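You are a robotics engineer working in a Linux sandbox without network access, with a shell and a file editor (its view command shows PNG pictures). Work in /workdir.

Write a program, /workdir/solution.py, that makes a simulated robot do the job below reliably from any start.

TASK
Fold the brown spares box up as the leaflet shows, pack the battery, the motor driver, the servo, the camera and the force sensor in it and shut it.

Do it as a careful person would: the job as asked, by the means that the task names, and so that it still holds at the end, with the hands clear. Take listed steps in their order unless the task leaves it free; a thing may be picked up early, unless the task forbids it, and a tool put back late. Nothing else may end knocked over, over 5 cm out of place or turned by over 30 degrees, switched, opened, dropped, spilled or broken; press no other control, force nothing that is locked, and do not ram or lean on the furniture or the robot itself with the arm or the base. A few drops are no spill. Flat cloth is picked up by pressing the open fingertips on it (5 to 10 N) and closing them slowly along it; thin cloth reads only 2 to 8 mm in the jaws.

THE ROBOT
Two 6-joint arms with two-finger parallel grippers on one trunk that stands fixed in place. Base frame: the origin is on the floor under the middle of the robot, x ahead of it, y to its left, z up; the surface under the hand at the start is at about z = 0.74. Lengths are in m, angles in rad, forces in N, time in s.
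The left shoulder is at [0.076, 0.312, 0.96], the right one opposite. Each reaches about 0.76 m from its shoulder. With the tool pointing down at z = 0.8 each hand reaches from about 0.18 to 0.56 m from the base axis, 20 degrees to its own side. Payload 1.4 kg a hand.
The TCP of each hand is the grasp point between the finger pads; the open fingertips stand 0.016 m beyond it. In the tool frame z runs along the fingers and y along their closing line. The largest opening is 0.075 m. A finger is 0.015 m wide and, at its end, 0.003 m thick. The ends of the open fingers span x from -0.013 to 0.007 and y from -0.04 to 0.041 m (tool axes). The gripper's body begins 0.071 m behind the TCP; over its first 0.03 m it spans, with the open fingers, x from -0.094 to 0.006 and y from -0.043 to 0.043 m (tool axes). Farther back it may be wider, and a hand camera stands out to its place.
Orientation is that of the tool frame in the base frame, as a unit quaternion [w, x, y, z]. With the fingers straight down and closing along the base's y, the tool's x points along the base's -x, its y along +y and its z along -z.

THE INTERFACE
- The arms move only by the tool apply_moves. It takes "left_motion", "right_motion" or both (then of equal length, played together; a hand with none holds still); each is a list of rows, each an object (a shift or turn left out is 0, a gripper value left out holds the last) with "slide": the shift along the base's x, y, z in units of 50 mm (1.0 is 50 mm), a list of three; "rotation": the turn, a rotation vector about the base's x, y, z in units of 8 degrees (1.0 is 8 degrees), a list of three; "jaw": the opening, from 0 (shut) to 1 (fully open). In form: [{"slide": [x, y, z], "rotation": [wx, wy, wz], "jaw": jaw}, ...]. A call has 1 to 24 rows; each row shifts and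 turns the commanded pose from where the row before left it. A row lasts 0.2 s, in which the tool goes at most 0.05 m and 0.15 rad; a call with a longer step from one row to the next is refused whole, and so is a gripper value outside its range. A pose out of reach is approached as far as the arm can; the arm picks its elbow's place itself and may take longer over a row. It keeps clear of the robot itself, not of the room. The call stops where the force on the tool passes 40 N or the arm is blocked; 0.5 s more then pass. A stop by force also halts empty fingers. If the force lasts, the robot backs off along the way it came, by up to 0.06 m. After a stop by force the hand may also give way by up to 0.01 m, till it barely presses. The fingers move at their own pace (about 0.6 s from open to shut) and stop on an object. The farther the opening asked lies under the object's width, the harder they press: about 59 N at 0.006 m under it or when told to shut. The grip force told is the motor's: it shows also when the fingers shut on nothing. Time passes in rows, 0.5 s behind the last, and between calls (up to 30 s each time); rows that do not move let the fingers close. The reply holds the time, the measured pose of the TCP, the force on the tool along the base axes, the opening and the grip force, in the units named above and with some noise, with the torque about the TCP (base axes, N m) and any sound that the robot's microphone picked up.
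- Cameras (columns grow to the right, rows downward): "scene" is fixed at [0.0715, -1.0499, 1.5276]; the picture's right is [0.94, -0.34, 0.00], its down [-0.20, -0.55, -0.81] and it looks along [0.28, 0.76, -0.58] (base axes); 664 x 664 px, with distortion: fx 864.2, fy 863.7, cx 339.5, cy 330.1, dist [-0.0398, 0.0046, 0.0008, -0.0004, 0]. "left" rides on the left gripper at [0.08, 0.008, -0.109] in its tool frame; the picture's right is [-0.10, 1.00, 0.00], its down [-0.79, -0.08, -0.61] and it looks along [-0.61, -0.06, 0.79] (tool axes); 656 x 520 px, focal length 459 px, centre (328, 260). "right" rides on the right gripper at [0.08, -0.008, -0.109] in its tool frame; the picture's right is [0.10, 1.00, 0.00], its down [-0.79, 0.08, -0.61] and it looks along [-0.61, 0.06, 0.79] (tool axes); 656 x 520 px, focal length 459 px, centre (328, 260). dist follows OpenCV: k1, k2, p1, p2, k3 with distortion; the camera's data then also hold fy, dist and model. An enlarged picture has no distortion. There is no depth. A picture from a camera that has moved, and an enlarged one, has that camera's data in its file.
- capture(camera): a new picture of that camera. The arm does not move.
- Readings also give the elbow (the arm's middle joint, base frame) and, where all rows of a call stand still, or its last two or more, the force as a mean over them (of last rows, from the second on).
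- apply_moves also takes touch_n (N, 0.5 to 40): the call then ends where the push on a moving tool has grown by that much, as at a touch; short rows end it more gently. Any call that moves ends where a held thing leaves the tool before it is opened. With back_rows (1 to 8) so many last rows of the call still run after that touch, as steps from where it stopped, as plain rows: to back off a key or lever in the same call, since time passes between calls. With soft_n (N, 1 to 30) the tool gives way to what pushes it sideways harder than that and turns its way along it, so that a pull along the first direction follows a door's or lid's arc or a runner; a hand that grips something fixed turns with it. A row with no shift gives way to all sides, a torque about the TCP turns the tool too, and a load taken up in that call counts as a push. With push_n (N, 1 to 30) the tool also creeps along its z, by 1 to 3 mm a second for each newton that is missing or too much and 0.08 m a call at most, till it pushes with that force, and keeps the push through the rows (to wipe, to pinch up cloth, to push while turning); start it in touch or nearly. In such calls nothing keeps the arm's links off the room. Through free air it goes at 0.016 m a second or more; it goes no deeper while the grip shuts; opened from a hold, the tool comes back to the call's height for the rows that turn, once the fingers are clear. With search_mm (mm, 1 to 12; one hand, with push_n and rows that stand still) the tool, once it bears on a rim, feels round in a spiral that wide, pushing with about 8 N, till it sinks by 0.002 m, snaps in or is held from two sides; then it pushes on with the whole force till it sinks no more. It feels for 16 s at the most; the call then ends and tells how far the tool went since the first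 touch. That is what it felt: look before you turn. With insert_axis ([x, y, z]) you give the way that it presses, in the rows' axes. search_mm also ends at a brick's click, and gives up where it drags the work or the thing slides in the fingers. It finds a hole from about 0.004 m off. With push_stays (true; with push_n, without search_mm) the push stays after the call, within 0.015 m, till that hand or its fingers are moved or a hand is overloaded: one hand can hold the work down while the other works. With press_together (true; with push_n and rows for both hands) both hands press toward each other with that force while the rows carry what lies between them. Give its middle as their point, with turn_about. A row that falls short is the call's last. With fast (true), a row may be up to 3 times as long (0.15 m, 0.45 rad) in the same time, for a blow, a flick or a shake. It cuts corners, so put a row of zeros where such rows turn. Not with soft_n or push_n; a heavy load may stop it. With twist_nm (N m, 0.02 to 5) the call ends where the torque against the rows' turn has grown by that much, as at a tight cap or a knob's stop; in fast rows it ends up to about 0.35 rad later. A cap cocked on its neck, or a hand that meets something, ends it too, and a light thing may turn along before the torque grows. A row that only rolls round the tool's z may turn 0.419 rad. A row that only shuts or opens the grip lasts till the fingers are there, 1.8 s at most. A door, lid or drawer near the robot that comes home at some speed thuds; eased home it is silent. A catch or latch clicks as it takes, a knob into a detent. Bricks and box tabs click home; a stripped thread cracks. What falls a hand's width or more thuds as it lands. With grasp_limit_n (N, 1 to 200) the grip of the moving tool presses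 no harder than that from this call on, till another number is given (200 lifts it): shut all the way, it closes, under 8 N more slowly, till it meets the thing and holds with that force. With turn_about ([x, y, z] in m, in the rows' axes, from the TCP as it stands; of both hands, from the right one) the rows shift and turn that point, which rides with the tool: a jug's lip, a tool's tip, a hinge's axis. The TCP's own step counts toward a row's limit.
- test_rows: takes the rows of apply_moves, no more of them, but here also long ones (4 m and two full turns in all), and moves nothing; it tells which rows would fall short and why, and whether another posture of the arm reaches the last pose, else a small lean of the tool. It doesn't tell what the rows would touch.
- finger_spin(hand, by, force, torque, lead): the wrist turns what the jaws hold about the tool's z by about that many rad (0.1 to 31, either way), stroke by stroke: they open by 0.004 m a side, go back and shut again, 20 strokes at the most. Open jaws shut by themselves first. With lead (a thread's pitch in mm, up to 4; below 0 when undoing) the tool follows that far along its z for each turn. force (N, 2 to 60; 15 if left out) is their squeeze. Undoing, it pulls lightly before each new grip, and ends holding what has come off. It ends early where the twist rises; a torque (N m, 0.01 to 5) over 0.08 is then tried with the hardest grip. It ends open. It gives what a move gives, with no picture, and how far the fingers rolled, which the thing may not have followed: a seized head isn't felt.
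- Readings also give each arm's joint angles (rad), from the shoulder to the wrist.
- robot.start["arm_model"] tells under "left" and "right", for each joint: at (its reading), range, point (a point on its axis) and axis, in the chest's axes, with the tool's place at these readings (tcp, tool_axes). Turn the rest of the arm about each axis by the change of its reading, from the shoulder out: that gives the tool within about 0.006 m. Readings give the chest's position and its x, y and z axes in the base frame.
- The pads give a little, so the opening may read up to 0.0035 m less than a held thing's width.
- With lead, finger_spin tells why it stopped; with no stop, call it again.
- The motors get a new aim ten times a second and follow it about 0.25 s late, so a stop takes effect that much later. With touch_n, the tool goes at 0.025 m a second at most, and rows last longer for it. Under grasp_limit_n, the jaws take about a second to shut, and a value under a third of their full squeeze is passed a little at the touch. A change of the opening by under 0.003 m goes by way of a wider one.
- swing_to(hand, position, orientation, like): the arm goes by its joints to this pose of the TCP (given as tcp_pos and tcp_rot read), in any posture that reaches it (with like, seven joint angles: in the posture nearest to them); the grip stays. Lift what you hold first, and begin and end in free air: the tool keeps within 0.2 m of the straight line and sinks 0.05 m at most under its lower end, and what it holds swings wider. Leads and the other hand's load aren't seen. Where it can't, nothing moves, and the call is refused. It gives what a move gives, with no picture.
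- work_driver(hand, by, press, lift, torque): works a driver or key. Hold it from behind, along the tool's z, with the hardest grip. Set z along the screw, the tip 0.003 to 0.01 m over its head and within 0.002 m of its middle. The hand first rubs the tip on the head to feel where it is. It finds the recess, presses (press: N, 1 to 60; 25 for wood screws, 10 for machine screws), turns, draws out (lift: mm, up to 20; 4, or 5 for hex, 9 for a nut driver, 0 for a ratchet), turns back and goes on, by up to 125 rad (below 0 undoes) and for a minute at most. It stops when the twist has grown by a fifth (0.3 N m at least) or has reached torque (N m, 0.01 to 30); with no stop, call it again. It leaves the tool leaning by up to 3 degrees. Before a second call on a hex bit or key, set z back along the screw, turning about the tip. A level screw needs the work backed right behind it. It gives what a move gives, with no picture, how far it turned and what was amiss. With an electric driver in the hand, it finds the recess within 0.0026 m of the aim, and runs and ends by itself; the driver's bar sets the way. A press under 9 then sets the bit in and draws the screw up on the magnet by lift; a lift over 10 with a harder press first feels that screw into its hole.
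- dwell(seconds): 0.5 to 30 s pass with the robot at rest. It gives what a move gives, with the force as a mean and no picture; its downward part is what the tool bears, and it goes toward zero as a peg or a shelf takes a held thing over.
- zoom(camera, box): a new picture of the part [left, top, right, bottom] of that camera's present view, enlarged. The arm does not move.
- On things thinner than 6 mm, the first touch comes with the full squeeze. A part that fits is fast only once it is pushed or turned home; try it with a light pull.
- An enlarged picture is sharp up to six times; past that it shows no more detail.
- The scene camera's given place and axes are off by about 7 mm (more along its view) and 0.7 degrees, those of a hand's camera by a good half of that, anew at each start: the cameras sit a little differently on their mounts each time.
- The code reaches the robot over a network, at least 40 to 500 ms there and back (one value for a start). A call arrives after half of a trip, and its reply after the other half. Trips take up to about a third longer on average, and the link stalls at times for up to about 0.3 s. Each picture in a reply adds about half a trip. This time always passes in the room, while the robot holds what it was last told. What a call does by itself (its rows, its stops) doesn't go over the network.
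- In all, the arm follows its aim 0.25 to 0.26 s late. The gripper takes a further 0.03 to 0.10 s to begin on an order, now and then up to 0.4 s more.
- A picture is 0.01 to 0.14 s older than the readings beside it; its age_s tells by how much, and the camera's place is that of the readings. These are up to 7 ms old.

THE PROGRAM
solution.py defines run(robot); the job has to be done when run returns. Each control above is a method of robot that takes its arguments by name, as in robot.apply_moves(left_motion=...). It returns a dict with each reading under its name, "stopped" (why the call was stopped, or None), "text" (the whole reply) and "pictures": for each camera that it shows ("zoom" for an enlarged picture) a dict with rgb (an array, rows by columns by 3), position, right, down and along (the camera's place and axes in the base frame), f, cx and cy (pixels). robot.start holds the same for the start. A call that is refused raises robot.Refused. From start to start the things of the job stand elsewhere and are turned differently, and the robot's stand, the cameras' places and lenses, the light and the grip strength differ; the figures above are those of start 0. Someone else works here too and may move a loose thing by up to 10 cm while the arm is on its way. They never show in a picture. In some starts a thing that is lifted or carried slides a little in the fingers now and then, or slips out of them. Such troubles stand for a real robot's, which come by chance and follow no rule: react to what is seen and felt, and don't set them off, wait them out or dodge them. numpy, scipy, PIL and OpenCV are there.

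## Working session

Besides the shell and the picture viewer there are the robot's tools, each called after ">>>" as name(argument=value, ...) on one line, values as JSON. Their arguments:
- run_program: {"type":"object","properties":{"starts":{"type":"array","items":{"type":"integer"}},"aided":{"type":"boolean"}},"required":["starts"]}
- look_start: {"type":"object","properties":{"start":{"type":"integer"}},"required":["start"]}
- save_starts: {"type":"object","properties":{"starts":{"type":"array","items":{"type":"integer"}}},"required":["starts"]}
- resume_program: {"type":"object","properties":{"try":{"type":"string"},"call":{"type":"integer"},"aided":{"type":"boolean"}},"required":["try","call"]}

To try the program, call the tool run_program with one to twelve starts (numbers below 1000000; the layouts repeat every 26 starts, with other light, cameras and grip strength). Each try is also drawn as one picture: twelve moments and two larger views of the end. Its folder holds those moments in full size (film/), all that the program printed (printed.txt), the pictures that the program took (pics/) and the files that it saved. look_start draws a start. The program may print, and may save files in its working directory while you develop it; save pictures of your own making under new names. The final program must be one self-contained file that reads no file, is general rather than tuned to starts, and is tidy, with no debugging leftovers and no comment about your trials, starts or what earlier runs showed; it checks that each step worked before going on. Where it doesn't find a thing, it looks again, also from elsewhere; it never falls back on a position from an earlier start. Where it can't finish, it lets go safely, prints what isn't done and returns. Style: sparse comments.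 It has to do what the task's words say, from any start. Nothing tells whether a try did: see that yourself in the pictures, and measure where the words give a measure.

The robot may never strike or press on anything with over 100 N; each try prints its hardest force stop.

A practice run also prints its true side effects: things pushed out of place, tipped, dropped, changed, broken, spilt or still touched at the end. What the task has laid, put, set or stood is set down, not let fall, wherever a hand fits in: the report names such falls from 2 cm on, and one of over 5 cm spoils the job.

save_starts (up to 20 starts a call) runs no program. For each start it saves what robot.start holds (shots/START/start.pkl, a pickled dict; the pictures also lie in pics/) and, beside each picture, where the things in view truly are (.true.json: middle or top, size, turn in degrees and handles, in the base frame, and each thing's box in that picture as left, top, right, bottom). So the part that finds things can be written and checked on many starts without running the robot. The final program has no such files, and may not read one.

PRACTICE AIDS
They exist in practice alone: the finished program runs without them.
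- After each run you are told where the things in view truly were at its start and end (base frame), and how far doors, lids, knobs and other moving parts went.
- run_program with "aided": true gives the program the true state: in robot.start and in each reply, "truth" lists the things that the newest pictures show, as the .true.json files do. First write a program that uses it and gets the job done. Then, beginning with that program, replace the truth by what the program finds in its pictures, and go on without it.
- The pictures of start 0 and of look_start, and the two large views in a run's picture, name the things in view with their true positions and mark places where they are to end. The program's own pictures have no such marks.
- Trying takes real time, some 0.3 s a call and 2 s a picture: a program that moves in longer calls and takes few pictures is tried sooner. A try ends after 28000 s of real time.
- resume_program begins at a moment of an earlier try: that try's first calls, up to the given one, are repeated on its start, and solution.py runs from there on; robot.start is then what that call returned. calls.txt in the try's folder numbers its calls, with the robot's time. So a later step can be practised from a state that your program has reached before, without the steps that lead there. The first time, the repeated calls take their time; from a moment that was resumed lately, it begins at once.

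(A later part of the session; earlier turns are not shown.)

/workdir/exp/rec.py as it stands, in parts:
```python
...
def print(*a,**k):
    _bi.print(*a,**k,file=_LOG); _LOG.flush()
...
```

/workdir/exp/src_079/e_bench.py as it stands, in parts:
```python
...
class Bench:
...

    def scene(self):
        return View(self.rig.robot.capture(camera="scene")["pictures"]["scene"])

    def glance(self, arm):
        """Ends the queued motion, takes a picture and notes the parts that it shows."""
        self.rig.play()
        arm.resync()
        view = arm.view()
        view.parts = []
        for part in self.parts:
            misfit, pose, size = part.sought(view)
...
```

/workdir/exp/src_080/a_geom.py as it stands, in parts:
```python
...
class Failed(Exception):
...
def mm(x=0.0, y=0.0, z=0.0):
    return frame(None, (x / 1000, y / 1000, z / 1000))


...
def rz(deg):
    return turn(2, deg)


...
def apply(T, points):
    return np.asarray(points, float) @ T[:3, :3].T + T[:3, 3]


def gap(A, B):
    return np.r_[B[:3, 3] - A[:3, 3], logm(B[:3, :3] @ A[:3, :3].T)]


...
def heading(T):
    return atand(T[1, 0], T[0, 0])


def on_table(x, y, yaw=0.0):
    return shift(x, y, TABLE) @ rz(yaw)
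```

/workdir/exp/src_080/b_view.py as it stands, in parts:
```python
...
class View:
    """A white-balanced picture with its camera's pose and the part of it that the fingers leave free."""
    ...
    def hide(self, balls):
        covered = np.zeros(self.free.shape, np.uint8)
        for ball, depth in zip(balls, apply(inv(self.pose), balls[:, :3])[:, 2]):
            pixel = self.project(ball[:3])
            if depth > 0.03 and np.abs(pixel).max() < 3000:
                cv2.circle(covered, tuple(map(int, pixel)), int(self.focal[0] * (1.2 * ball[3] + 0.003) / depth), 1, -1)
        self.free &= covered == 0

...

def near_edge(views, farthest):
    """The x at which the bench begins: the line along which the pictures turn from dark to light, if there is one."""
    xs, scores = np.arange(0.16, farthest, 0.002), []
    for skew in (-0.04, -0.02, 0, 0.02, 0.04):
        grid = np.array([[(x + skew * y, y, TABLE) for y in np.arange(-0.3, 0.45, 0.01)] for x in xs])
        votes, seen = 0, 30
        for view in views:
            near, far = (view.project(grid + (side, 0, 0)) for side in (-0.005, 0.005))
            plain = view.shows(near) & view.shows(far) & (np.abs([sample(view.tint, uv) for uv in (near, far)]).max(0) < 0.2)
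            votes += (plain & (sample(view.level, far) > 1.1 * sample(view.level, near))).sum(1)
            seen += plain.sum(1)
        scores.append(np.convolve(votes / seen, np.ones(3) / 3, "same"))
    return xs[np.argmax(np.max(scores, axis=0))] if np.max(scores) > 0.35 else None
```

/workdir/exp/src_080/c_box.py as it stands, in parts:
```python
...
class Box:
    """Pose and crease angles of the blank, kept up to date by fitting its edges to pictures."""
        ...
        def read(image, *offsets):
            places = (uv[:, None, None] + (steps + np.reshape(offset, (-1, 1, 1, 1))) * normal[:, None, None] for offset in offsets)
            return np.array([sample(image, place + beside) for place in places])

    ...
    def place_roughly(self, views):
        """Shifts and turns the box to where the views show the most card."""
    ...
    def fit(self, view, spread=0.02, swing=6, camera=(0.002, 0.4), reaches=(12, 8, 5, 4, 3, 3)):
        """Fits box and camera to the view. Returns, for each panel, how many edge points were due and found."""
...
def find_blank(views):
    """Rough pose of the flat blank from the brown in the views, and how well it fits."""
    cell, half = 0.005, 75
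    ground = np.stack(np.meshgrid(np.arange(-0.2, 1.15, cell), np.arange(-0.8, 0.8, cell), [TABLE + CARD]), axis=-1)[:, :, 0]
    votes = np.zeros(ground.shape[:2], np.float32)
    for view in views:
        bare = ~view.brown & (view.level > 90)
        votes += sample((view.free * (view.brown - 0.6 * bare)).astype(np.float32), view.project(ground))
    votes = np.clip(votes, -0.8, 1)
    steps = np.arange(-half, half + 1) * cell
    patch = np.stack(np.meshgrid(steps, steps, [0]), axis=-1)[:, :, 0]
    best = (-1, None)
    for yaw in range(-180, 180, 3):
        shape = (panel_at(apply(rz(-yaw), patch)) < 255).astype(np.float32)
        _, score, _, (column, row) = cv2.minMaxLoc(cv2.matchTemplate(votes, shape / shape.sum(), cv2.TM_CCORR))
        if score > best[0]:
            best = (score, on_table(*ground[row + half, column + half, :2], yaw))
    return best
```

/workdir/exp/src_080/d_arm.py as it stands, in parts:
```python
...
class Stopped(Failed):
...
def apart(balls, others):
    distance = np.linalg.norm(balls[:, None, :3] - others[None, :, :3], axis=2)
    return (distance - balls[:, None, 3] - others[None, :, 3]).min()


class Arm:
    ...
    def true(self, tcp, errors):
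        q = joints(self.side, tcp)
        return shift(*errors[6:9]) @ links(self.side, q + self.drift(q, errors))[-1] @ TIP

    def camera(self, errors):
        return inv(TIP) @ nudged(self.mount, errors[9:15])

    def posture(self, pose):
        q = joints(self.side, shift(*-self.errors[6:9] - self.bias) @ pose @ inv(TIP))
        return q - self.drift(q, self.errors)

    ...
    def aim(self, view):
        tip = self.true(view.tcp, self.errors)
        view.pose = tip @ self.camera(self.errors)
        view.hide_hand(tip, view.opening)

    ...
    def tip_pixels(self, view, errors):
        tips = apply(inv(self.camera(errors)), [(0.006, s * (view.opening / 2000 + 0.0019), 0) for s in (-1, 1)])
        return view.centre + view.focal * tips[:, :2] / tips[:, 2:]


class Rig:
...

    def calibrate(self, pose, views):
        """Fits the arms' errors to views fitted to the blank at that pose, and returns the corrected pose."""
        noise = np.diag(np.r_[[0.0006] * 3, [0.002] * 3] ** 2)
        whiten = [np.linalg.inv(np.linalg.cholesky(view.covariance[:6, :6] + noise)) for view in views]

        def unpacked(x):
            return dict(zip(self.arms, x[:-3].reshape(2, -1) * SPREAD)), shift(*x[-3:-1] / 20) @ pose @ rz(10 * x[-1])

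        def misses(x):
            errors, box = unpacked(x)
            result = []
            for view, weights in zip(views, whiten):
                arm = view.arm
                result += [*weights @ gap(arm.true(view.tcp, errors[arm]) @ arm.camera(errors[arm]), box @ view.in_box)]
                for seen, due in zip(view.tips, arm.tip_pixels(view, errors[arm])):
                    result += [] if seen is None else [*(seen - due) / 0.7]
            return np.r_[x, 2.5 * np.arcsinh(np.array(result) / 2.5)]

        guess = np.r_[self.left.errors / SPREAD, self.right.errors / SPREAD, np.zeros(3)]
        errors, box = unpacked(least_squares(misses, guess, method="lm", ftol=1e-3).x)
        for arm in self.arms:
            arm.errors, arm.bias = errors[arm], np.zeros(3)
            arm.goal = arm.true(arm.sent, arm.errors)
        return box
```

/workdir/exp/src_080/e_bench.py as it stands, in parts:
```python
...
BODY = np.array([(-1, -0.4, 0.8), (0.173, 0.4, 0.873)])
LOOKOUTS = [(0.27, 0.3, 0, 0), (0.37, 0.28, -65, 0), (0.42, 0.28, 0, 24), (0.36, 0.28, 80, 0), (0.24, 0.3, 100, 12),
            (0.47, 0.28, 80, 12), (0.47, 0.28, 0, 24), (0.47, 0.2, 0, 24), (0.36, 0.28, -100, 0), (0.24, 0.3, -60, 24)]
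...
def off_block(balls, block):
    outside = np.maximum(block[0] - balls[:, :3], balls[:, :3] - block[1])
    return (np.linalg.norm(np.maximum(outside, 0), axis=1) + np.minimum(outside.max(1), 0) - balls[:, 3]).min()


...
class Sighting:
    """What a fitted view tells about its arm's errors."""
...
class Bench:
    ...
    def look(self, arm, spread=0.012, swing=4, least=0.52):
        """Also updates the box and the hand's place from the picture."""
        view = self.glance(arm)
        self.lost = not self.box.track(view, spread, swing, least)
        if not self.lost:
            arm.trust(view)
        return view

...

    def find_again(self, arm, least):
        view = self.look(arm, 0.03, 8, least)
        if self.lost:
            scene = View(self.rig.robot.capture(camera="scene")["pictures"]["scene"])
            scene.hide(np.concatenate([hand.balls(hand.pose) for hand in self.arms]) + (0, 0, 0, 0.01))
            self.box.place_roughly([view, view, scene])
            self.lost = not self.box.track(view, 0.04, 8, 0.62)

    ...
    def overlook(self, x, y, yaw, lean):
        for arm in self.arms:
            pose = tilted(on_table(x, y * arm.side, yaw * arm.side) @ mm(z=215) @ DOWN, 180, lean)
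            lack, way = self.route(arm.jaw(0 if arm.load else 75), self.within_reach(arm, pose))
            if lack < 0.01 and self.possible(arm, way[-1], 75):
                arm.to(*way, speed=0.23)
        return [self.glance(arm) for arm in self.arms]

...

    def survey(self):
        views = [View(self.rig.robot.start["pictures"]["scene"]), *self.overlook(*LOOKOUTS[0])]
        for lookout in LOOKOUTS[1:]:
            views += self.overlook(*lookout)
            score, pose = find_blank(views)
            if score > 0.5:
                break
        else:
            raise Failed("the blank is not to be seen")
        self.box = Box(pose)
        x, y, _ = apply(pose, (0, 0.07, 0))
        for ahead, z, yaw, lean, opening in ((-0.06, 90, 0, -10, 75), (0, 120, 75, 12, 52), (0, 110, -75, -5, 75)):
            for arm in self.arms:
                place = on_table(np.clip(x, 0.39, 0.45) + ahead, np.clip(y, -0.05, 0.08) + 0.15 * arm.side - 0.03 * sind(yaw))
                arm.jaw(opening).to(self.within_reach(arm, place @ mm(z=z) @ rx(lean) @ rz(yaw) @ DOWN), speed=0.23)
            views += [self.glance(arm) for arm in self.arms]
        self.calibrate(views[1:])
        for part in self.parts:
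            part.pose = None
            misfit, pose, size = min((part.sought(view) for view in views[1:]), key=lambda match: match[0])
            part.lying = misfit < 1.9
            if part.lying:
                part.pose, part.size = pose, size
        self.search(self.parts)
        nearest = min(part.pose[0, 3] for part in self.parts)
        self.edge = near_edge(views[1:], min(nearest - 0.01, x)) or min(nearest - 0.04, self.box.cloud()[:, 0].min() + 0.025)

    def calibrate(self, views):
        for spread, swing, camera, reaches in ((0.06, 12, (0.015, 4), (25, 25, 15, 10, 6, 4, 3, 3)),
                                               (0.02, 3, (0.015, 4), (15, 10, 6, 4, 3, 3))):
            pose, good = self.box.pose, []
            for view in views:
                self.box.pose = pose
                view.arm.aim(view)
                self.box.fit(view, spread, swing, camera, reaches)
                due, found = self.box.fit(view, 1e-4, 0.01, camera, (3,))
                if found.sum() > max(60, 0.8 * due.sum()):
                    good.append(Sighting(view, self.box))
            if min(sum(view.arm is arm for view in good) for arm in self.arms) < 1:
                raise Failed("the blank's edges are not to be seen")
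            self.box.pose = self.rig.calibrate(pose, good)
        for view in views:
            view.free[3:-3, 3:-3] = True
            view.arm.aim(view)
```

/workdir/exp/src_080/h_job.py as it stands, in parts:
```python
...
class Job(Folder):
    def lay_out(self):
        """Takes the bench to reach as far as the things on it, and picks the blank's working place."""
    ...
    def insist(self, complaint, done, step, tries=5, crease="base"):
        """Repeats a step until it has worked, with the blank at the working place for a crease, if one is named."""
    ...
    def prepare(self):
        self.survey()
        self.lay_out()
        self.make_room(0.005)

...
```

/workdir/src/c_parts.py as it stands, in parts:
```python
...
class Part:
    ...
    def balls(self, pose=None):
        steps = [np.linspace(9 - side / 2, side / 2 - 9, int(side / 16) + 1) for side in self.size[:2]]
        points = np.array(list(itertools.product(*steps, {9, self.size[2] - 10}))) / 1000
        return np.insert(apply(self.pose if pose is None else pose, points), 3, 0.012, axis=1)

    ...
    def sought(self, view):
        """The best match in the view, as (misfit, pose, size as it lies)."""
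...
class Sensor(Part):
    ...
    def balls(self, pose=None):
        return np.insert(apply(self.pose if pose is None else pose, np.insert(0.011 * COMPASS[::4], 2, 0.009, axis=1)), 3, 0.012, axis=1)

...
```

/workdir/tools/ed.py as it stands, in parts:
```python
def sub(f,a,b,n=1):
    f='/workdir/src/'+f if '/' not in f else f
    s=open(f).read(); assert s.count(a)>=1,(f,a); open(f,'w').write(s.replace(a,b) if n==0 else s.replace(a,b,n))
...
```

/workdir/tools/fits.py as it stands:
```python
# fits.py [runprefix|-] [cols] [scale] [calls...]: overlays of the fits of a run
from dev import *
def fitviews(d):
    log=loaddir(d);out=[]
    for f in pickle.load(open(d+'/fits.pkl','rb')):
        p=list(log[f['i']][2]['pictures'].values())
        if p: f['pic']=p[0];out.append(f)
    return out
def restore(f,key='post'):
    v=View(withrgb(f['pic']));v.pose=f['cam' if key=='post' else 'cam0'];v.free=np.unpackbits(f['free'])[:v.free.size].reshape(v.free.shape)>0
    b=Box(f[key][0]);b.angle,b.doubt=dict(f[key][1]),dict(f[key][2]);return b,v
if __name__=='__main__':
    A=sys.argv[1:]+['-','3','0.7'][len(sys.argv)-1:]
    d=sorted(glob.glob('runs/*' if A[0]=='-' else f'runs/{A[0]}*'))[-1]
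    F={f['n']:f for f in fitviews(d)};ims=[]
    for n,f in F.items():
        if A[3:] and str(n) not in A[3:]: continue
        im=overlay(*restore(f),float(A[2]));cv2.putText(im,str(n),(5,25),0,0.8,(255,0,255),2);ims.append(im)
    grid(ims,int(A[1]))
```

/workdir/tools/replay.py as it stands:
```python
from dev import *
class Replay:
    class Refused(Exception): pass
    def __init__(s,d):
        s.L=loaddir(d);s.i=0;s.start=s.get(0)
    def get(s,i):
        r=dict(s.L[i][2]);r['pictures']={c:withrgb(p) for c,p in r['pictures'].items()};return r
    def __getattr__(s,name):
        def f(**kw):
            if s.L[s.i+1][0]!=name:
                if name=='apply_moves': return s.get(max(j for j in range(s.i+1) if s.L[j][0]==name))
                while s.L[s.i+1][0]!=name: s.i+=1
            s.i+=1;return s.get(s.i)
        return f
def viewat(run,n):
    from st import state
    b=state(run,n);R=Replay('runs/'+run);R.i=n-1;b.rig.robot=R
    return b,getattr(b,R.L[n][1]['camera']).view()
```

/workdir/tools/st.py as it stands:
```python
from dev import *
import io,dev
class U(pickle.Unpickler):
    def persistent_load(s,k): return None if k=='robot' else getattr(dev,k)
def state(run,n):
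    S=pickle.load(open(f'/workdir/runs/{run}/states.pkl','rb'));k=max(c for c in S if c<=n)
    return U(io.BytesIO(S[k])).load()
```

```bash
cd /workdir && tail -c +29001 src/g_fold.py; cat src/c_parts.py
```

```text
ts edge, then takes the lid's corner between the fingers and leads the flap in."""
        box, arm, stay, forward = self.box, front.arm, back.arm, front.hinge[:3, 0]
        lid, flap = box.angle["lid"] + box.angle["back wall"] - 87, min(box.angle["flap"], 62)

        def at_edge(lid, flap, off=0):
            x, z = spot(BACK, (87, lid, flap), 40)
            return front.at(off - 168 - x, z - 9, min(0, 20 - 0.42 * flap))

        def astride(lid, flap, above, off=2):
            (x, z), (flap_x, flap_z) = spot(BACK[:2], (87, lid), 137, above), spot(BACK, (87, lid, flap), 21, off)
            arm.jaw(np.hypot(flap_x - x, flap_z - z))
            return front.at(-173 - (x + flap_x) / 2, (z + flap_z) / 2, atand(flap_z - z, x - flap_x))

        def lean_on(pose, newtons, down=0.0):
            stay.to(stay.goal, push=(1 + newtons / 3) * forward + (0, 0, -2))
            arm.to(pose, speed=0.05, push=-newtons * (forward + (0, 0, down))).go()

        arm.to(at_edge(lid, flap, 14)).go()
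        box.expect("flap", 62, 15)
        for *angles, newtons in ((lid, flap, 0), ((lid + 72) / 2, (flap + 80) / 2, 1.5), (72, 85, 3), (72, 110, 4), (71, 135, 5)):
            lean_on(at_edge(*angles), newtons)
        stay.wait(5).to(stay.goal, push=forward + (0, 0, -2))
        arm.wait(4).to(at_edge(72, 85, 5), at_edge(70, 55, 10), front.at(15, 130, -15)).go()
        lid = min(lid, 77)
        arm.to(mm(z=20) @ astride(lid, 62, 8, 12)).to(astride(lid, 62, 8, 12)).go()
        box.expect("lid", 71, 8)
        for *place, newtons in ((lid, 62, 7, 0), (71, 88, 6, 3), (71, 116, 4, 5), (77, 116, 2, 5), (84, 106, 2, 5)):
            lean_on(astride(*place), newtons, 0.4)
        if height(arm.pose) > height(arm.goal) + 9:
            raise Stopped("the flap sits on the front wall")
        stay.to(stay.goal, push=forward + (0, 0, -2))
        for lid, opening, lean in ((84, 45, -20), (87, 60, -10), (92.5, 60, -10)):
            x, z = spot(BACK[:2], (87, lid), 137, 2)
            arm.jaw(opening).to(front.at(-173 - x, z, lean, opening / 2), speed=0.05, push=(0, 0, -3)).go()
        stay.to(back.at(8, 60, -38, -31), back.at(25, 110, -30)).go()
        box.expect_all(BACK[1:], (91, 88), (6, 2))
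        self.look(arm.jaw(75).to(self.within_reach(arm, front.at(20, 140, -15))))


# The parts. Sizes and their places in the box are in mm.

COMPASS = np.c_[cosd(np.arange(0, 360, 10)), sind(np.arange(0, 360, 10))]


def prism(outline, height):
    return np.array([(x, y, z) for x, y in outline for z in (0, height)]) / 1000


def oblong(length, width):
    return [(x * (length - a) / 2, y * (width - b) / 2) for x in (-1, 1) for y in (-1, 1) for a, b in ((0, 3), (3, 0))]


class Part:
    """A loose part. It is found by its colour and placed by fitting its shape to the patch's outline."""

    flat, slot, grounded, yaws = None, None, 0.4, range(0, 360, 2)

    def __init__(self, name):
        self.name, self.size, self.pose, self.lying, self.packed = name, self.flat, None, False, False

    def shape(self, size):
        return prism(oblong(*size[:2]), size[2])

    def sizes(self):
        length, width, height = self.flat
        return (length, width, height), (length, height, width)

    def marked(self, view, patch, pose):
        return True

    def grips(self):
        """Cost, turn of the jaws against the part, and width between them."""
        length, width, _ = self.size
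        across = [(0, 0, width), (3 if length < 55 else 45, 90, length)]
        return [(cost + 1.3 * abs(skew), turned + half + skew, span / cosd(skew) + 16 * sind(abs(skew)))
                for cost, turned, span in across for half in (0, 180) for skew in (0, -10, 10, -20, 20) if span < 55 or not skew]

    def balls(self, pose=None):
        steps = [np.linspace(9 - side / 2, side / 2 - 9, int(side / 16) + 1) for side in self.size[:2]]
        points = np.array(list(itertools.product(*steps, {9, self.size[2] - 10}))) / 1000
        return np.insert(apply(self.pose if pose is None else pose, points), 3, 0.012, axis=1)

    def fit(self, view, border, size):
        """Misfit (mm) and pose for a patch's border. Where the patch is cut off, the part may reach farther."""
        farthest = border[np.argmax(border @ COMPASS.T, axis=0)]
        extent, clear = dot(farthest, COMPASS) + 1.5, view.shows(farthest + 3 * COMPASS)
        place = view.on_plane(farthest.mean(0), TABLE + size[2] / 2000) - (0, 0, size[2] / 2000)
        turned = np.array([apply(rz(yaw), self.shape(size)) for yaw in self.yaws])
        for grounded in (10, self.grounded):
            miss = extent - (view.project(turned + place) @ COMPASS.T).max(1)
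            slope = COMPASS @ (view.project(place + 0.001 * np.eye(3)[:2]) - view.project(place)).T
            sight = view.pose[:3, 3] - place
            effect = np.c_[slope, (extent - COMPASS @ view.project(place)) / sight[2] / 1000, np.ones(len(slope))]
            change = miss[:, clear] @ np.linalg.pinv(np.r_[effect[clear], [(0, 0, grounded, 0), (0, 0, 0, 3)]])[:, :-2].T
            rest = miss - change @ effect.T
            misfit = np.sqrt(np.mean(np.where(clear, rest, np.maximum(rest, 0)) ** 2, axis=1) + change[:, 2:] ** 2 @ (0.02, 0.12))
            best = np.argmin(misfit)
            place = place + change[best, :3] @ [(1, 0, 0), (0, 1, 0), sight / sight[2]] / 1000
        place[2] = max(place[2], TABLE - 0.003)
        return misfit[best] / np.linalg.norm(slope, axis=1).max() + 3 * (1 - clear.mean()), shift(*place) @ rz(self.yaws[best])

    def sought(self, view):
        """The best match in the view, as (misfit, pose, size as it lies)."""
        matches = [(np.inf, None, None)]
        for mask in self.masks(view):
            for contour in cv2.findContours(grow(grow(mask & view.free, 1), -1).astype(np.uint8), cv2.RETR_LIST, cv2.CHAIN_APPROX_SIMPLE)[0]:
                hull = cv2.convexHull(contour)
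                border = hull[:, 0] + 0.5
                if -cv2.contourArea(contour, oriented=True) < max(250, 0.7 * cv2.contourArea(hull)):
                    continue
                ground = view.on_plane(border, TABLE + 0.01)
                x, y, _ = ground.mean(0)
                if not (0.025 < np.ptp(ground, axis=0).max() < 0.12 and 0.15 < x < 0.85 and abs(y) < 0.7):
                    continue
                patch = grow(cv2.fillConvexPoly(np.zeros(mask.shape, np.uint8), hull, 1), -3)
                for odd, size in enumerate(self.sizes()):
                    misfit, pose = self.fit(view, border, size)
                    moved = 1 if self.pose is None else np.linalg.norm(gap(self.pose, pose)[:2])
                    plain = not (patch.any() and self.marked(view, patch, pose))
                    matches.append((misfit + 0.6 * odd + plain * min(0.2 + 6 * moved, 3), pose, size))
        return min(matches, key=lambda match: match[0])


class Battery(Part):
    flat, slot = (65, 33, 15), (35, 36, 0)

    def masks(self, view):
        return [(view.tint > 0.7) & (view.hue > 0.69) & (view.hue < 0.95)]


class Driver(Part):
    flat, slot = (50, 36, 15.5), (2, -28, 90)

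    def masks(self, view):
        return [(view.tint > 0.65) & (view.hue < 0.27)]


class Servo(Part):
    flat, slot = (41, 34, 18.5), (-40, 35, 0)

    def shape(self, size):
        return prism(oblong(*size[:2]) + [(-27, 10), (27, 10)] * (size == self.flat), size[2])

    def grips(self):
        return [(cost + 25, turned, span + 14) if abs(sind(turned)) > 0.7 else (cost, turned, span + 4) for cost, turned, span in super().grips()]

    def masks(self, view):
        return [view.tint < -0.5]

    def marked(self, view, patch, pose):
        return 0.03 < np.mean((view.tint[patch] > -0.3) & (view.level[patch] > 85)) < 0.4


class Camera(Part):
    flat, slot = (42, 36, 13.5), (50, -27, 90)

    def masks(self, view):
        return [grow(grow((view.level < limit) & (np.abs(view.tint) < 0.4), -2), 2) for limit in (30, 38, 47, 58, 70, 84)]

    def marked(self, view, patch, pose):
        return 0.02 < np.mean(view.level[patch] > 2 * np.median(view.level[patch])) < 0.25


class Sensor(Part):
    flat, slot, grounded, yaws = (44, 44, 19), (-48, -26, 0), 10, [0]

    def shape(self, size):
        return prism(22 * COMPASS[::2], 19)

    def sizes(self):
        return [self.flat]

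    def grips(self):
        return [(0, turned, 44) for turned in range(0, 360, 15)]

    def balls(self, pose=None):
        return np.insert(apply(self.pose if pose is None else pose, np.insert(0.011 * COMPASS[::4], 2, 0.009, axis=1)), 3, 0.012, axis=1)

    def masks(self, view):
        return [(blur(view.tint, 1.5) < limit) & (view.tint > -0.3) & (view.level > 45) for limit in (-0.04, -0.02, 0.2)]

    def marked(self, view, patch, pose):
        """Looks for the circle of six holes, and centres the pose on it."""
        depth = cv2.morphologyEx(np.log(view.level), cv2.MORPH_BLACKHAT, np.ones((13, 13), np.uint8))
        spots = np.argwhere(patch & (depth > 0.1) & (depth == cv2.dilate(depth, np.ones((7, 7), np.uint8))))
        spots = view.on_plane(spots[:, ::-1] + 0.5, TABLE + 0.019)[:, :2]
        for a, b in itertools.combinations(spots, 2):
            if abs(np.linalg.norm(a - b) - 0.03) < 0.003:
                due = (a + b) / 2 + COMPASS[::6] @ [(a - b) / 2, (a - b)[::-1] * (-0.5, 0.5)]
                if np.sum(np.linalg.norm(due[:, None] - spots, axis=2).min(1) < 0.0022) >= 5:
                    pose[:2, 3] = (a + b) / 2
                    return True
        return False


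KINDS = {"battery": Battery, "motor driver": Driver, "servo": Servo, "camera": Camera, "force sensor": Sensor}
```

```bash
cd /workdir && ./py - <<'E'
import sys;sys.path.insert(0,'tools')
import pickle,glob,numpy as np
for d in sorted(glob.glob('runs/07[4-9]_*')+glob.glob('runs/080_*')):
    try:L=pickle.load(open(d+'/log.pkl','rb'))
    except: continue
    last={};out=[]
    for i,(n,k,r) in enumerate(L):
        for t in r.get('truth',[]):
            if 'centre' not in t or 'now' in t: continue
            c=np.array(t['centre'])
            if t['name'] in last:
                j,c0=last[t['name']]
                if np.linalg.norm(c-c0)>0.02:
                    lim=0.3 if 'box' in t['name'] else 0.04
                    near=min((np.linalg.norm(np.array(L[m][2][h+'_tcp_pos'])-c0) if L[m][2][h+'_tcp_pos'][2]<0.79 else 9) for m in range(j,i+1) for h in('left','right') if h+'_tcp_pos' in L[m][2]) if any('left_tcp_pos' in L[m][2] for m in range(j,i+1)) else 9
                    if near>lim and c0[2]<0.756 and c[2]<0.756: out.append(f"{t['name']} #{j}-{i} t{[L[m][2].get('t') for m in range(j,i+1) if 't' in L[m][2]][-1:]} {np.linalg.norm(c-c0)*1e3:.0f}")
            last[t['name']]=(i,c)
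    if out: print(d[5:],out)
E
```

```text
074_start1 ['brown spares box #409-410 t[810.4] 31', 'brown spares box #514-515 t[1008.6] 21']
074_start8 ['force sensor #23-24 t[59.8] 83']
078_start10 ['brown spares box #380-381 t[821.2] 190', 'brown spares box #392-393 t[856.0] 24']
078_start2 ['motor driver #24-25 t[58.0] 70']
079_start26 ['brown spares box #190-191 t[454.3] 77', 'brown spares box #192-193 t[458.0] 32', 'force sensor #192-193 t[458.0] 28']
079_start27 ['camera #18-19 t[39.8] 84']
079_start28 ['force sensor #495-496 t[1267.5] 54', 'force sensor #496-497 t[1267.5] 44']
079_start33 ['brown spares box #441-442 t[1035.2] 71', 'battery #441-442 t[1035.2] 75', 'motor driver #441-442 t[1035.2] 67', 'servo #441-442 t[1035.2] 81', 'camera #441-442 t[1035.2] 63', 'force sensor #441-442 t[1035.2] 73', 'motor driver #480-481 t[1118.0] 20', 'camera #480-481 t[1118.0] 20', 'force sensor #480-481 t[1118.0] 20']
080_start21 ['battery #53-54 t[112.2] 197']
080_start22 ['servo #404-405 t[935.8] 70', 'servo #405-406 t[935.8] 25']
```

```bash
cd /workdir && ./py - <<'E'
import sys;sys.path.insert(0,'tools')
from ed import *
sub('c_box.py','''    """Rough pose of the flat blank from the brown in the views, and how well it fits."""
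''','''    """Rough pose of the flat blank, or of it turned about, from the brown in the views."""
''')
sub('c_box.py','''            best = (score, on_table(*ground[row + half, column + half, :2], yaw))
    return best
''','''            best = (score, on_table(*ground[row + half, column + half, :2], yaw))
    return best[1]


def fit_blank(view, pose, spread=0.06, swing=12, reaches=(25, 25, 15, 10, 6, 4, 3, 3)):
    """The flat blank near the pose as a roughly placed camera shows it, and how many edge points were due and found."""
    box = Box(pose)
    view.arm.aim(view)
    box.fit(view, spread, swing, (0.015, 4), reaches)
    return box, *np.sum(box.fit(view, 1e-4, 0.01, (0.015, 4), (3,)), axis=1)
''')
sub('e_bench.py','''        views = [View(self.rig.robot.start["pictures"]["scene"]), *self.overlook(*LOOKOUTS[0])]
        for lookout in LOOKOUTS[1:]:
            views += self.overlook(*lookout)
            score, pose = find_blank(views)
            if score > 0.5:
                break
        else:
            raise Failed("the blank is not to be seen")
        self.box = Box(pose)
        x, y, _ = apply(pose, (0, 0.07, 0))
''','''        pose, views = self.spot_blank()
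        x, y, _ = apply(pose, (0, 0.07, 0))
''')
sub('e_bench.py','''    def survey(self):
''','''    def spot_blank(self):
        scene, views = self.scene(), self.overlook(*LOOKOUTS[0])
        for lookout in LOOKOUTS[1:]:
            views += self.overlook(*lookout)
            rough = find_blank([scene, *views])
            for pose in (rough, rough @ mm(y=145) @ rz(180)):
                due, found = np.sum([fit_blank(view, pose)[1:] for view in views], axis=0)
                if found > 0.55 * due + 100:
                    return pose, views
        raise Failed("the blank is not to be seen")

    def survey(self):
''')
sub('e_bench.py','''        self.calibrate(views[1:])
        for part in self.parts:
            part.pose = None
            misfit, pose, size = min((part.sought(view) for view in views[1:]), key=lambda match: match[0])
''','''        self.box = Box(self.calibrate(pose, views))
        for part in self.parts:
            part.pose = None
            misfit, pose, size = min((part.sought(view) for view in views), key=lambda match: match[0])
''')
sub('e_bench.py','near_edge(views[1:],','near_edge(views,')
s=open('src/e_bench.py').read()
i=s.index('    def calibrate(self, views):')
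s=s[:i]+'''    def calibrate(self, pose, views):
        """Finds the arms' errors from views of the flat blank, and returns its true pose."""
        for closeness in ((), (0.02, 3, (15, 10, 6, 4, 3, 3))):
            good = []
            for view in views:
                box, due, found = fit_blank(view, pose, *closeness)
                if found > max(60, 0.8 * due):
                    good.append(Sighting(view, box))
            if min(sum(view.arm is arm for view in good) for arm in self.arms) < 2:
                raise Stopped("the blank's edges are not to be seen")
            pose = self.rig.calibrate(pose, good)
        for view in views:
            view.free[3:-3, 3:-3] = True
            view.arm.aim(view)
        return pose


'''
open('src/e_bench.py','w').write(s)
sub('e_bench.py','''    def find_again(self, arm, least):
        view = self.look(arm, 0.03, 8, least)
        if self.lost:
            scene = View(self.rig.robot.capture(camera="scene")["pictures"]["scene"])
            scene.hide(np.concatenate([hand.balls(hand.pose) for hand in self.arms]) + (0, 0, 0, 0.01))
            self.box.place_roughly([view, view, scene])
''','''    def scene(self):
        view = View(self.rig.robot.capture(camera="scene")["pictures"]["scene"])
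        view.hide(np.concatenate([arm.balls(arm.pose) for arm in self.arms]) + (0, 0, 0, 0.01))
        return view

    def find_again(self, arm, least):
        view = self.look(arm, 0.03, 8, least)
        if self.lost:
            self.box.place_roughly([view, view, self.scene()])
''')
E
cat > tools/surv2.py <<'E'
import sys
from replay import *
from replay import Replay as RP
import dev
class R2(RP):
    def capture(s,camera):
        if camera=='scene': return s.start
        return RP.__getattr__(s,'capture')(camera=camera)
cal=Rig.calibrate
def c2(s,pose,views):
    box=cal(s,pose,views)
    global INFO
    INFO=' '.join(f"{v.arm.name[0]}{np.linalg.norm(gap(v.arm.true(v.tcp,v.arm.errors)@v.arm.camera(v.arm.errors),box@v.in_box)[:3])*1e3:.0f}" for v in views)
    return box
Rig.calibrate=c2
for run in sys.argv[1:]:
    R=R2('runs/'+run);j=Job(R)
    try:
        j.survey()
    except Exception as e: print(run,'EXC',repr(e))
    t=[t for t in R.L[0][2]['truth'] if t['name']=='brown spares box'][0]
    if j.box: print(run,np.round((j.box.pose[:2,3]-t['centre'][:2])*1e3),round(heading(j.box.pose)-t['yaw'],1),INFO,j.edge,flush=True)
E
ls runs | grep "^080_" | xargs ./py tools/surv2.py > /tmp/a.txt & ls runs | grep "^079_\|^078_start\(4\|6\|9\)$" | xargs ./py tools/surv2.py; wait; cat /tmp/a.txt
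```

```text
078_start4 [-3. -8.] -0.5 l1 r1 l0 r1 l2 r1 l2 r2 l1 r2 0.18200000000000002
078_start6 [-2. -2.] -0.4 l0 r3 l2 r1 l1 r1 l2 r3 l2 r1 0.27400000000000013
078_start9 [4. 2.] 1.4 l1 r1 l0 r1 l1 r1 l1 r1 l2 r1 0.18800000000000003
079_start26 [5. 1.] -0.3 l1 r2 l1 r1 l1 r1 l1 r2 l2 r1 0.23200000000000007
079_start27 [-1.  4.] 1.1 l1 r4 l1 r5 l1 r2 l2 r2 l1 r2 0.3260000000000002
079_start28 [ 4. -3.] -0.3 l2 r1 l1 r2 l1 r0 l3 r3 l2 r2 0.3300000000000002
079_start29 [-3.  0.] 0.2 l4 r1 l2 r1 l2 r2 l3 r1 l1 r1 0.27400000000000013
079_start31 [-2.  4.] 0.2 l1 r1 l1 r1 l1 r0 l1 r2 l2 r3 0.2380712966355049
079_start33 [3. 8.] 1.5 l1 r2 l2 r1 l1 r1 l2 r2 l2 r1 0.23000000000000007
079_start34 [6. 2.] 0.3 l1 r4 l1 r3 l1 r1 l2 r1 l2 r1 0.23400000000000007
079_start36 [ 9. -1.] 0.4 l1 r1 l1 r2 l0 r0 l2 r2 l2 r2 0.28600000000000014
079_start37 [0. 1.] 0.5 l1 r2 l1 r2 l1 r1 l3 r3 l1 r4 0.27600000000000013
079_start38 [-1. -0.] 0.5 l1 r3 l1 r1 l1 r1 l2 r1 l2 r1 0.18400000000000002
080_start13 [ 5. -4.] -0.2 l1 r1 l2 r1 l2 r0 l4 r2 l2 r0 0.22169161000076584
080_start14 EXC IndexError('list index out of range')
080_start14 [2. 6.] 1.0 l1 r3 l1 r1 l1 r0 l2 r0 l2 r0 None
080_start15 [-7.  5.] 1.0 l3 r1 l2 r1 l2 r1 l4 r1 l4 r1 0.31600000000000017
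080_start16 [-6. -4.] -0.3 l7 r2 l2 r1 l1 r1 l1 r3 l1 r2 0.1744985816850896
080_start17 [-1. -1.] -0.6 l2 r1 l1 r1 l2 r1 l2 r1 l4 r1 0.27600000000000013
080_start18 [-5. -3.] -0.4 l1 r2 l1 r5 l1 r2 l2 r2 l1 r1 0.27200000000000013
080_start19 [-2. -4.] -0.1 l1 r1 l1 r2 l0 r1 l2 r4 l1 r1 0.22600000000000006
080_start20 [-9. -2.] -0.5 l1 r2 l1 r3 l0 r0 l1 r2 l1 r2 0.21800000000000005
080_start21 [-2. -4.] -0.7 l5 r1 l2 r1 l2 r1 l7 r2 l3 r2 0.3260000000000002
080_start22 [-3. -5.] -0.7 l2 r4 l2 r3 l4 r2 l5 r2 l2 r1 0.27400000000000013
080_start23 [-2. -1.] -0.4 l1 r1 l1 r1 l1 r1 l3 r1 l5 r2 0.27600000000000013
080_start24 [-12.  -7.] -0.7 l1 r7 l1 r3 l2 r0 l5 r1 l3 r1 0.17200000000000001
```

```bash
cd /workdir && ./py - <<'E'
import sys;sys.path.insert(0,'tools')
from ed import *
sub('d_arm.py','''        def misses(x):
            errors, box = unpacked(x)
            result = []
            for view, weights in zip(views, whiten):
                arm = view.arm
                result += [*weights @ gap(arm.true(view.tcp, errors[arm]) @ arm.camera(errors[arm]), box @ view.in_box)]
                for seen, due in zip(view.tips, arm.tip_pixels(view, errors[arm])):
''','''        def astray(view, errors, box):
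            return gap(view.arm.true(view.tcp, errors[view.arm]) @ view.arm.camera(errors[view.arm]), box @ view.in_box)

        def misses(x):
            errors, box = unpacked(x)
            result = []
            for view, weights in zip(views, whiten):
                result += [*weights @ astray(view, errors, box)]
                for seen, due in zip(view.tips, view.arm.tip_pixels(view, errors[view.arm])):
''')
sub('d_arm.py','''method="lm", ftol=1e-3).x)
''','''method="lm", ftol=1e-3).x)
        if sum(np.linalg.norm(astray(view, errors, box)[:3]) > 0.02 for view in views) > 1:
            raise Stopped("the blank has moved")
''')
sub('h_job.py','''        self.survey()
        self.lay_out()
''','''        self.insist("the blank is not to be measured", lambda: self.edge, lambda attempt: self.survey(), 3, None)
        self.lay_out()
''')
E
grep -a -n "STOPPED\|REACH\|^Stopped\|^The box" runs/080_*/log.txt | cut -c1-150; W=200 ./sl 080_start24 138 156
```

```text
runs/080_start13/log.txt:35:STOPPED the camera does not lie still
runs/080_start13/log.txt:53:STOPPED the camera does not lie still
runs/080_start13/log.txt:71:STOPPED the camera does not lie still
runs/080_start13/log.txt:89:STOPPED the camera does not lie still
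runs/080_start13/log.txt:107:STOPPED the camera does not lie still
runs/080_start13/log.txt:111:Stopped, as the camera would not be set aside. Not done: find the blank and the parts, fold the tray, fold the lid, pack 
runs/080_start14/log.txt:11:Stopped, as the blank's edges are not to be seen. Not done: find the blank and the parts, fold the tray, fold the lid, pac
runs/080_start15/log.txt:555:The box is folded, packed and shut.
runs/080_start16/log.txt:331:STOPPED stopped in row 3 (left hand): the force on the tool passed its limit at 40 N (the readings are from after the sto
runs/080_start16/log.txt:357:STOPPED stopped in row 3 (left hand): the force on the tool passed its limit at 40 N (the readings are from after the sto
runs/080_start16/log.txt:600:The box is folded, packed and shut.
runs/080_start17/log.txt:503:STOPPED the box has moved
runs/080_start17/log.txt:608:The box is folded, packed and shut.
runs/080_start18/log.txt:238:STOPPED stopped in row 6 (left hand): the force on the tool passed its limit at 40 N (the readings are from after the sto
runs/080_start18/log.txt:598:The box is folded, packed and shut.
runs/080_start19/log.txt:11:Stopped, as the blank's edges are not to be seen. Not done: find the blank and the parts, fold the tray, fold the lid, pac
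runs/080_start20/log.txt:45:STOPPED the camera does not lie still
runs/080_start20/log.txt:63:STOPPED the camera does not lie still
runs/080_start20/log.txt:81:STOPPED the camera does not lie still
runs/080_start20/log.txt:99:STOPPED the camera does not lie still
runs/080_start20/log.txt:117:STOPPED the camera does not lie still
runs/080_start20/log.txt:121:Stopped, as the camera would not be set aside. Not done: find the blank and the parts, fold the tray, fold the lid, pack 
runs/080_start21/log.txt:81:STOPPED stopped in row 3 (right hand): the held thing left the tool; the commanded pose is now the measured one
runs/080_start21/log.txt:664:STOPPED stopped in row 10 (right hand): the held thing left the tool; the commanded pose is now the measured one
runs/080_start21/log.txt:794:The box is folded, packed and shut.
runs/080_start22/log.txt:254:STOPPED the jaws catch the inner wall's edge
runs/080_start22/log.txt:530:STOPPED the box has moved
runs/080_start22/log.txt:642:The box is folded, packed and shut.
runs/080_start23/log.txt:269:STOPPED stopped in row 2 (left hand): the force on the tool passed its limit at 40 N (the readings are from after the sto
runs/080_start23/log.txt:506:STOPPED the box has moved
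runs/080_start23/log.txt:574:STOPPED the box has moved
runs/080_start23/log.txt:587:STOPPED the box has moved
runs/080_start23/log.txt:650:The box is folded, packed and shut.
runs/080_start24/log.txt:150:STOPPED stopped in row 8 (right hand): the force on the tool passed its limit at 54 N (the readings are from after the st
runs/080_start24/log.txt:290:STOPPED the jaws catch the inner wall's edge
runs/080_start24/log.txt:565:STOPPED the box has moved
runs/080_start24/log.txt:678:The box is folded, packed and shut.
Q bite a=0 r-3 w67 F2,21 toe47,-5 d-2,-3 box0
#128 t250 l 99,0,19 d -1,2,-8 F 2,-0,7 w35.9 | box 388,37,9
Q roll a=0 r36 w36 F2,7 toe21,20 d-1,-8 box-13
#129 t253 l 126,0,39 d 1,-1,2 F -5,4,-0 w73.5 | box 386,37,9
  #130 fit 151/155 box 374,30,8.1 rs=-1~1(0)
Q rest -1 a=0 r1 w74 F-5,-0 toe72,40 d1,2 box-15
#132 t262 r 107,-0,29 d -1,-1,2 F -7,-4,-0 w75.0 |
  #133 fit 125/130 box 381,35,7.9
   !! 134 ['row 8 (right hand):  passed its limit at 54 N
#134 t265 r 114,5,19 d 0,0,0 F -32,-15,-6 w75.0 LIM-2 | box 387,38,9 rfe=1
STOPPED row 8 (right hand):  passed its limit at 54 N
#137 t269 r 114,5,120 d -2,-0,0 F 9,3,0 w75.0 |
#138 t272 r -44,108,131 d -0,0,2 F 5,5,1 w75.0 |
  #139 fit 350/385 box 379,33,8.1
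#140 t277 r -132,-368,260 d -3,0,-0 F 4,-1,2 w75.0 |
```

```bash
cd /workdir && W=200 ./sl 080_start24 95 137;echo; W=200 ./sl 080_start24 157 190; echo; W=220 ./sl 080_start23 498 512;echo;  W=220 ./sl 080_start23 568 592
```

```text
  #100 fit 225/235 box 386,30,7.8
#101 t178 r -136,-364,260 d 2,-1,-1 F 4,-0,2 w75.0 | box 395,37,9
#102 t182 l -107,0,29 d 1,1,2 F -2,3,1 w74.7 |
  #103 fit 151/153 box 382,30,7.8
#104 t185 l -107,-0,2 d -0,1,-0 F 2,-4,18 w74.3 |
#105 t186 l -107,-0,2 d -1,2,-1 F 5,-2,21 w74.3 |
#106 t187 l -107,-0,1 d -4,3,-1 F -1,-3,20 w60.5 | box 393,37,9
Q pry left side left 30 36 0
Q bite a=0 r-2 w60 F1,20 toe50,-2 d4,-1 box0
#107 t194 l -101,0,17 d -7,2,1 F 1,-5,19 w39.7 | box 397,38,9 ls=41
Q roll a=41 r38 w40 F-1,19 toe31,29 d7,1 box-4
#108 t197 l -134,-0,39 d 1,-0,1 F 2,-3,0 w74.8 | box 398,38,9 ls=13
  #109 fit 128/130 box 383,31,7.9 ls=14~1(13)
Q rest 14 a=13 r1 w75 F-2,0 toe79,39 d-1,1 box-5
hold left 3 0.042 1 4 75
#110 t204 l 55,55,43 d 1,-1,2 F -4,1,0 w74.8 |
  #111 fit 159/165 box 387,27,7.9
#112 t207 l 55,55,3 d -1,1,-2 F -1,4,17 w74.7 |
#113 t208 l 55,55,3 d -2,1,-3 F 1,3,21 w74.7 |
#114 t213 r -115,4,35 d -1,-1,-0 F -1,-0,2 w75.0 |
  #115 fit 132/139 box 388,30,7.6
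Q sweep left side right 14 -4
Q land a=13 r-4 w75 F1,2 toe62,30 d1,-0 box0
#116 t218 r -78,-0,40 d 3,-2,2 F -2,4,1 w24.2 | box 399,36,10 ls=90
Q mid 95 a=90 r-4 w24 F2,1 toe-5,39 d-3,2 box-1
#117 t219 r -62,0,35 d 3,-1,1 F -7,-3,3 w24.0 | ls=116
#118 t220 r -52,0,26 d -0,-2,0 F -6,-3,8 w23.9 | ls=135
Q over 142 a=135 r-4 w24 F6,8 toe-27,24 d0,0 box-1
#119 t224 r -52,0,26 d 2,-2,-2 F -6,-1,10 w23.9 | box 400,36,10 ls=139 lfe=-8 lbe=-8
Q press 1 a=139 r-4 w24 F6,10 toe-29,22 d-2,-2 box-2
#120 t228 r -96,0,77 d -1,1,-2 F -0,-0,-1 w75.0 | ls=79 lfe=-1 lbe=-1
  #121 fit 151/176 box 390,29,8.4 ls=80~1(79) lfe=-1~4(-1) lbe=-1~1(-1)
Q rest 80 a=79 r-4 w75 F0,-1 toe43,70 d1,-2 box-2
#122 t232 l 52,53,43 d 2,1,-1 F -0,0,-2 w74.8 | box 399,37,10
#123 t237 r -145,-362,260 d -0,-0,-0 F 4,-1,1 w75.0 |
#124 t243 l 107,0,29 d 1,-0,2 F 5,-2,-0 w74.8 |
  #125 fit 199/210 box 386,27,8.7 lfe=-1~1
#126 t246 l 107,0,2 d -0,3,-3 F 0,-1,20 w74.4 |
#127 t247 l 107,0,1 d -2,2,-3 F 2,-1,21 w67.3 | box 401,37,10
Q pry right side left 30 36 0

#141 t281 l 107,-0,29 d -2,-1,-0 F -7,6,1 w73.5 | box 387,38,9
  #142 fit 191/202 box 374,30,8.2
#143 t283 l 107,-0,2 d -2,2,-4 F -1,2,16 w73.4 |
#144 t284 l 107,-0,2 d -2,3,-5 F -0,-0,23 w73.4 |
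#145 t286 l 107,-0,1 d -6,3,-5 F 4,-3,24 w68.4 | box 388,38,9
Q pry right side left 30 36 0
Q bite a=0 r-3 w68 F4,24 toe44,-7 d-6,-5 box0
#146 t289 l 99,-0,19 d 4,2,-6 F 5,-3,14 w39.7 | box 382,38,9 rs=43
Q roll a=43 r37 w40 F5,14 toe27,23 d4,-6 box-6
#147 t292 l 128,-0,39 d 1,0,1 F -6,4,0 w74.6 | box 381,38,9 rs=16
  #148 fit 147/159 box 369,31,7.7 rs=15~1(16)
Q rest 15 a=16 r0 w75 F-6,0 toe75,39 d1,1 box-7
hold left 109 0.043 8 12 75
#149 t299 l -55,55,43 d -2,2,-1 F 3,-1,-0 w74.6 |
  #150 fit 286/301 box 370,29,7.5
#151 t301 l -55,55,3 d -1,-0,-0 F 1,3,24 w74.3 |
#152 t306 r 110,-48,36 d -0,1,4 F -8,-3,0 w75.0 |
  #153 fit 143/147 box 375,31,7.4
Q sweep right side right 15 -16
Q land a=16 r-4 w75 F-8,0 toe51,39 d-0,4 box0
#154 t311 r 78,-50,40 d -6,-0,-3 F -2,-2,-1 w24.5 | box 380,37,8 rs=94
Q mid 95 a=94 r-8 w24 F-2,-1 toe-7,34 d-6,-3 box-1
#155 t312 r 60,-50,36 d 3,4,-4 F -7,-5,3 w23.9 | rbe=-1 rs=134 rfe=-1
#156 t313 r 53,-50,28 d 3,2,-3 F 10,2,6 w24.2 | box 380,36,8 rs=136
Q over 142 a=136 r-15 w24 F10,6 toe-24,20 d3,-3 box-1
#157 t318 r 53,-50,28 d -0,2,-7 F 5,0,8 w24.2 | rbe=-14 rs=141 rfe=-14
Q press 1 a=141 r-16 w24 F5,8 toe-28,17 d-0,-7 box-1
#158 t321 r 96,-50,78 d -1,-0,1 F 7,3,-0 w74.8 | rbe=-1 rs=81 rfe=-1
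  #159 fit 163/180 box 375,32,7.0 rs=81~1(81) rfe=-1~1(-1) rbe=-1~4(-1)
Q rest 81 a=81 r-6 w75 F7,-0 toe40,73 d-1,1 box-1
hold left 5 0.134 5 1 75
#160 t324 l -61,53,43 d 0,-0,-2 F 0,-0,-3 w74.6 |
#161 t328 r -121,-370,260 d -0,1,-0 F 0,-0,-0 w74.8 |

#351 t774 l -29,496,2 d 1,-1,-0 F 0,-0,3 w59.9 | box 377,-29,0
#352 t776 l -29,496,2 d 1,0,-0 F 3,1,4 w35.4 |
#353 t777 l -29,496,38 d -0,-0,-2 F 0,-1,-2 w35.4 |
#355 t786 l 2,-24,77 d 1,-0,1 F -4,5,-1 w35.4 |
  #356 fit 46/106 box 375,-32,-1.0
STOPPED the box has moved
#358 t789 l 2,-24,102 d -1,0,-2 F 0,-1,-2 w35.4 |
#361 t798 r -21,-115,131 d -0,0,0 F -1,0,1 w74.6 |
  #362 fit 184/216 box 375,-27,-0.6

#399 t878 l -48,-26,77 d 0,-0,-0 F -5,3,-1 w42.9 | box 377,-29,0
  #400 fit 99/169 box 381,-33,0.5
STOPPED the box has moved
#402 t882 l -48,-26,102 d 1,-0,-3 F 0,-0,-2 w42.9 |
#405 t890 r -19,-115,131 d -1,-1,1 F -3,-2,-1 w74.9 |
  #406 fit 197/226 box 375,-27,-0.6
#409 t902 l -48,-26,77 d 0,1,-0 F 1,-1,-1 w42.9 |
  #410 fit 98/182 box 380,-33,0.0
STOPPED the box has moved
#412 t905 l -48,-26,102 d -0,-1,-2 F 1,-2,-2 w42.9 |
#415 t914 r -19,-115,131 d 0,0,1 F 1,-0,0 w74.9 |
```

```bash
cd /workdir && ./py - <<'E'
import sys;sys.path.insert(0,'tools')
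from st import *
L=pickle.load(open('runs/080_start24/log.pkl','rb'))
np.set_printoptions(precision=1,suppress=True,linewidth=200)
for i in (131,132,134,135,136,137):
    n,k,r=L[i]
    if 'right_tcp_pos' in r: print(i,n,np.degrees(r['right_joint angles']),np.degrees(r['left_joint angles']),np.array(r['right_tcp_pos'])*1e3,np.array(r['left_tcp_pos'])*1e3,r['right_ft_force'],r['left_ft_force'])
b=state('080_start24',134)
print(b.right.posture(b.right.goal), apart(b.right.balls(b.right.pose),b.left.balls(b.left.pose)), off_block(b.right.balls(b.right.pose),BODY),[off_block(b.right.balls(b.right.pose),k) for k in b.blocks])
print(L[134][2]['text'][:900])
for row in L[134][1]['right_motion']: print(np.array(row['slide'])*50,np.array(row['rotation'])*8)
E
```

```text
131 apply_moves [ -8.7   3.4   0.   92.   80.3  89.4 -10.8] [-15.8   6.8   0.  102.3  71.3  89.8 -10.4] [ 316.3 -345.7 1017.4] [305.7 377.1 959.1] [1.6, -0.3, 0.2] [2.9, 0.3, 1.1]
132 apply_moves [ 33.7  70.7   0.   38.2  66.8  80.2 113.9] [-15.8   6.6   0.  102.3  71.4  89.8 -10.4] [484.5  64.5 795.6] [305.1 377.  959.4] [-6.1, -4.8, -0.4] [2.2, -0.5, 0.0]
134 apply_moves [ 32.4  77.8   0.   28.   68.5  75.8 113.1] [-15.8   6.6   0.  102.3  71.4  89.8 -10.4] [497.9  73.2 784.2] [305.4 377.  959.3] [-29.7, -18.9, -5.5] [-1.0, -0.4, -0.2]
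135 apply_moves [ 32.2  58.9   0.   42.2  63.4  75.5 113. ] [-15.8   6.6   0.  102.3  71.4  89.8 -10.4] [503.1  75.2 896.7] [305.4 376.9 959.3] [6.5, 3.7, 0.0] [-0.1, -0.5, 0.4]
136 apply_moves [ 32.2  58.8   0.   42.3  63.3  75.5 113. ] [-15.8   6.6   0.  102.3  71.4  89.8 -10.4] [502.9  75.1 896.2] [305.4 376.9 959.3] [6.7, 3.0, 0.4] [-0.5, 0.8, 0.5]
137 apply_moves [ 32.2  57.5   0.   46.4  62.5  74.8 113. ] [-15.8   6.6   0.  102.3  71.4  89.8 -10.4] [493.7  70.7 887.8] [305.4 376.9 959.3] [8.5, 4.4, 0.2] [0.1, -0.4, -0.3]
[ 32.5  77.7  28.4  68.3 -14.2 113.2] 0.24527543484108327 0.1386334469317028 [np.float64(0.17470753532641253), np.float64(0.4196445076157776)]
t: 265.0
left_tcp_pos: [0.3054, 0.377, 0.9593]
left_tcp_rot: [-0.003, -0.047, 0.999, -0.003]
left_ft_force: [-1.0, -0.4, -0.2]
left_torque: [-0.03, 0.01, 0.02]
left_grip_width: 0.0735
left_grasp_force: 0.1
left_joint angles: [-0.276, 0.115, 0.0, 1.785, 1.246, 1.567, -0.182]
left_elbow: [0.1075, 0.3135, 1.2226]
right_tcp_pos: [0.4979, 0.0732, 0.7842]
right_tcp_rot: [-0.103, 0.637, 0.759, 0.084]
right_ft_force: [-29.7, -18.9, -5.5]
right_torque: [-0.05, 0.09, -0.01]
right_grip_width: 0.075
right_grasp_force: 0.0
right_joint angles: [0.565, 1.358, 0.0, 0.489, 1.196, 1.323, 1.974]
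right_elbow: [0.2965, -0.1513, 1.0168]
right joints allow a turn about the tool's z of: [0.0, 0.0]
chest position: [-0.0001, -0.0, 0.9601]
chest axes: [[1.0, 0.0001, 0.0], [-0.0001, 1.0, 0.0], [0.0, 0.0, 1.0]]
stops so far: 1, the hardest at 54 N
stopped in row 8 (right hand): the force on the tool passed its limit
[ 2.5  1.5 -6.7] [-0.1  0.3 -0.1]
[ 2.3  1.3 -6.4] [-0.1  0.3 -0.1]
[-5.9 -4.1 -7.1] [-1.1  2.  -0.1]
[ 1.2  0.8 -3.9] [ 0.2 -0.2 -0. ]
[ 1.1  0.7 -3.9] [ 0.1 -0.2  0. ]
[-1.8 -3.6 -6.8] [-1.1  0.4 -0. ]
[ -3.7  -7.4 -13.3] [-2.3  0.8 -0. ]
[-2.  -3.8 -6.5] [-1.1  0.4  0. ]
```

```bash
cd /workdir && ./py tools/fits.py 080_start23 2 1 356 400 && cp v/a.png v/b1.png && grep -a -B2 "box has moved" runs/080_start{17,22,24}/log.txt | cut -c1-150
```

```text
runs/080_start17/log.txt-  #361 fit 51/129 box 397,-24,0.8 cam -0,-0,-0,3,-4,0
runs/080_start17/log.txt-  #361 fit 49/129 box 397,-24,0.7 cam -0,-0,-0,4,-5,0
runs/080_start17/log.txt:STOPPED the box has moved
--
runs/080_start22/log.txt-  #390 fit 65/128 box 382,-24,0.9 cam 0,0,0,-1,5,0
runs/080_start22/log.txt-  #390 fit 65/128 box 382,-24,0.9 cam 0,0,0,-1,5,0
runs/080_start22/log.txt:STOPPED the box has moved
--
runs/080_start24/log.txt-  #424 fit 56/122 box 361,-29,-5.8 cam -0,0,-2,2,3,-0
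runs/080_start24/log.txt-  #424 fit 56/122 box 361,-29,-5.8 cam -0,0,-2,2,3,-0
runs/080_start24/log.txt:STOPPED the box has moved
```

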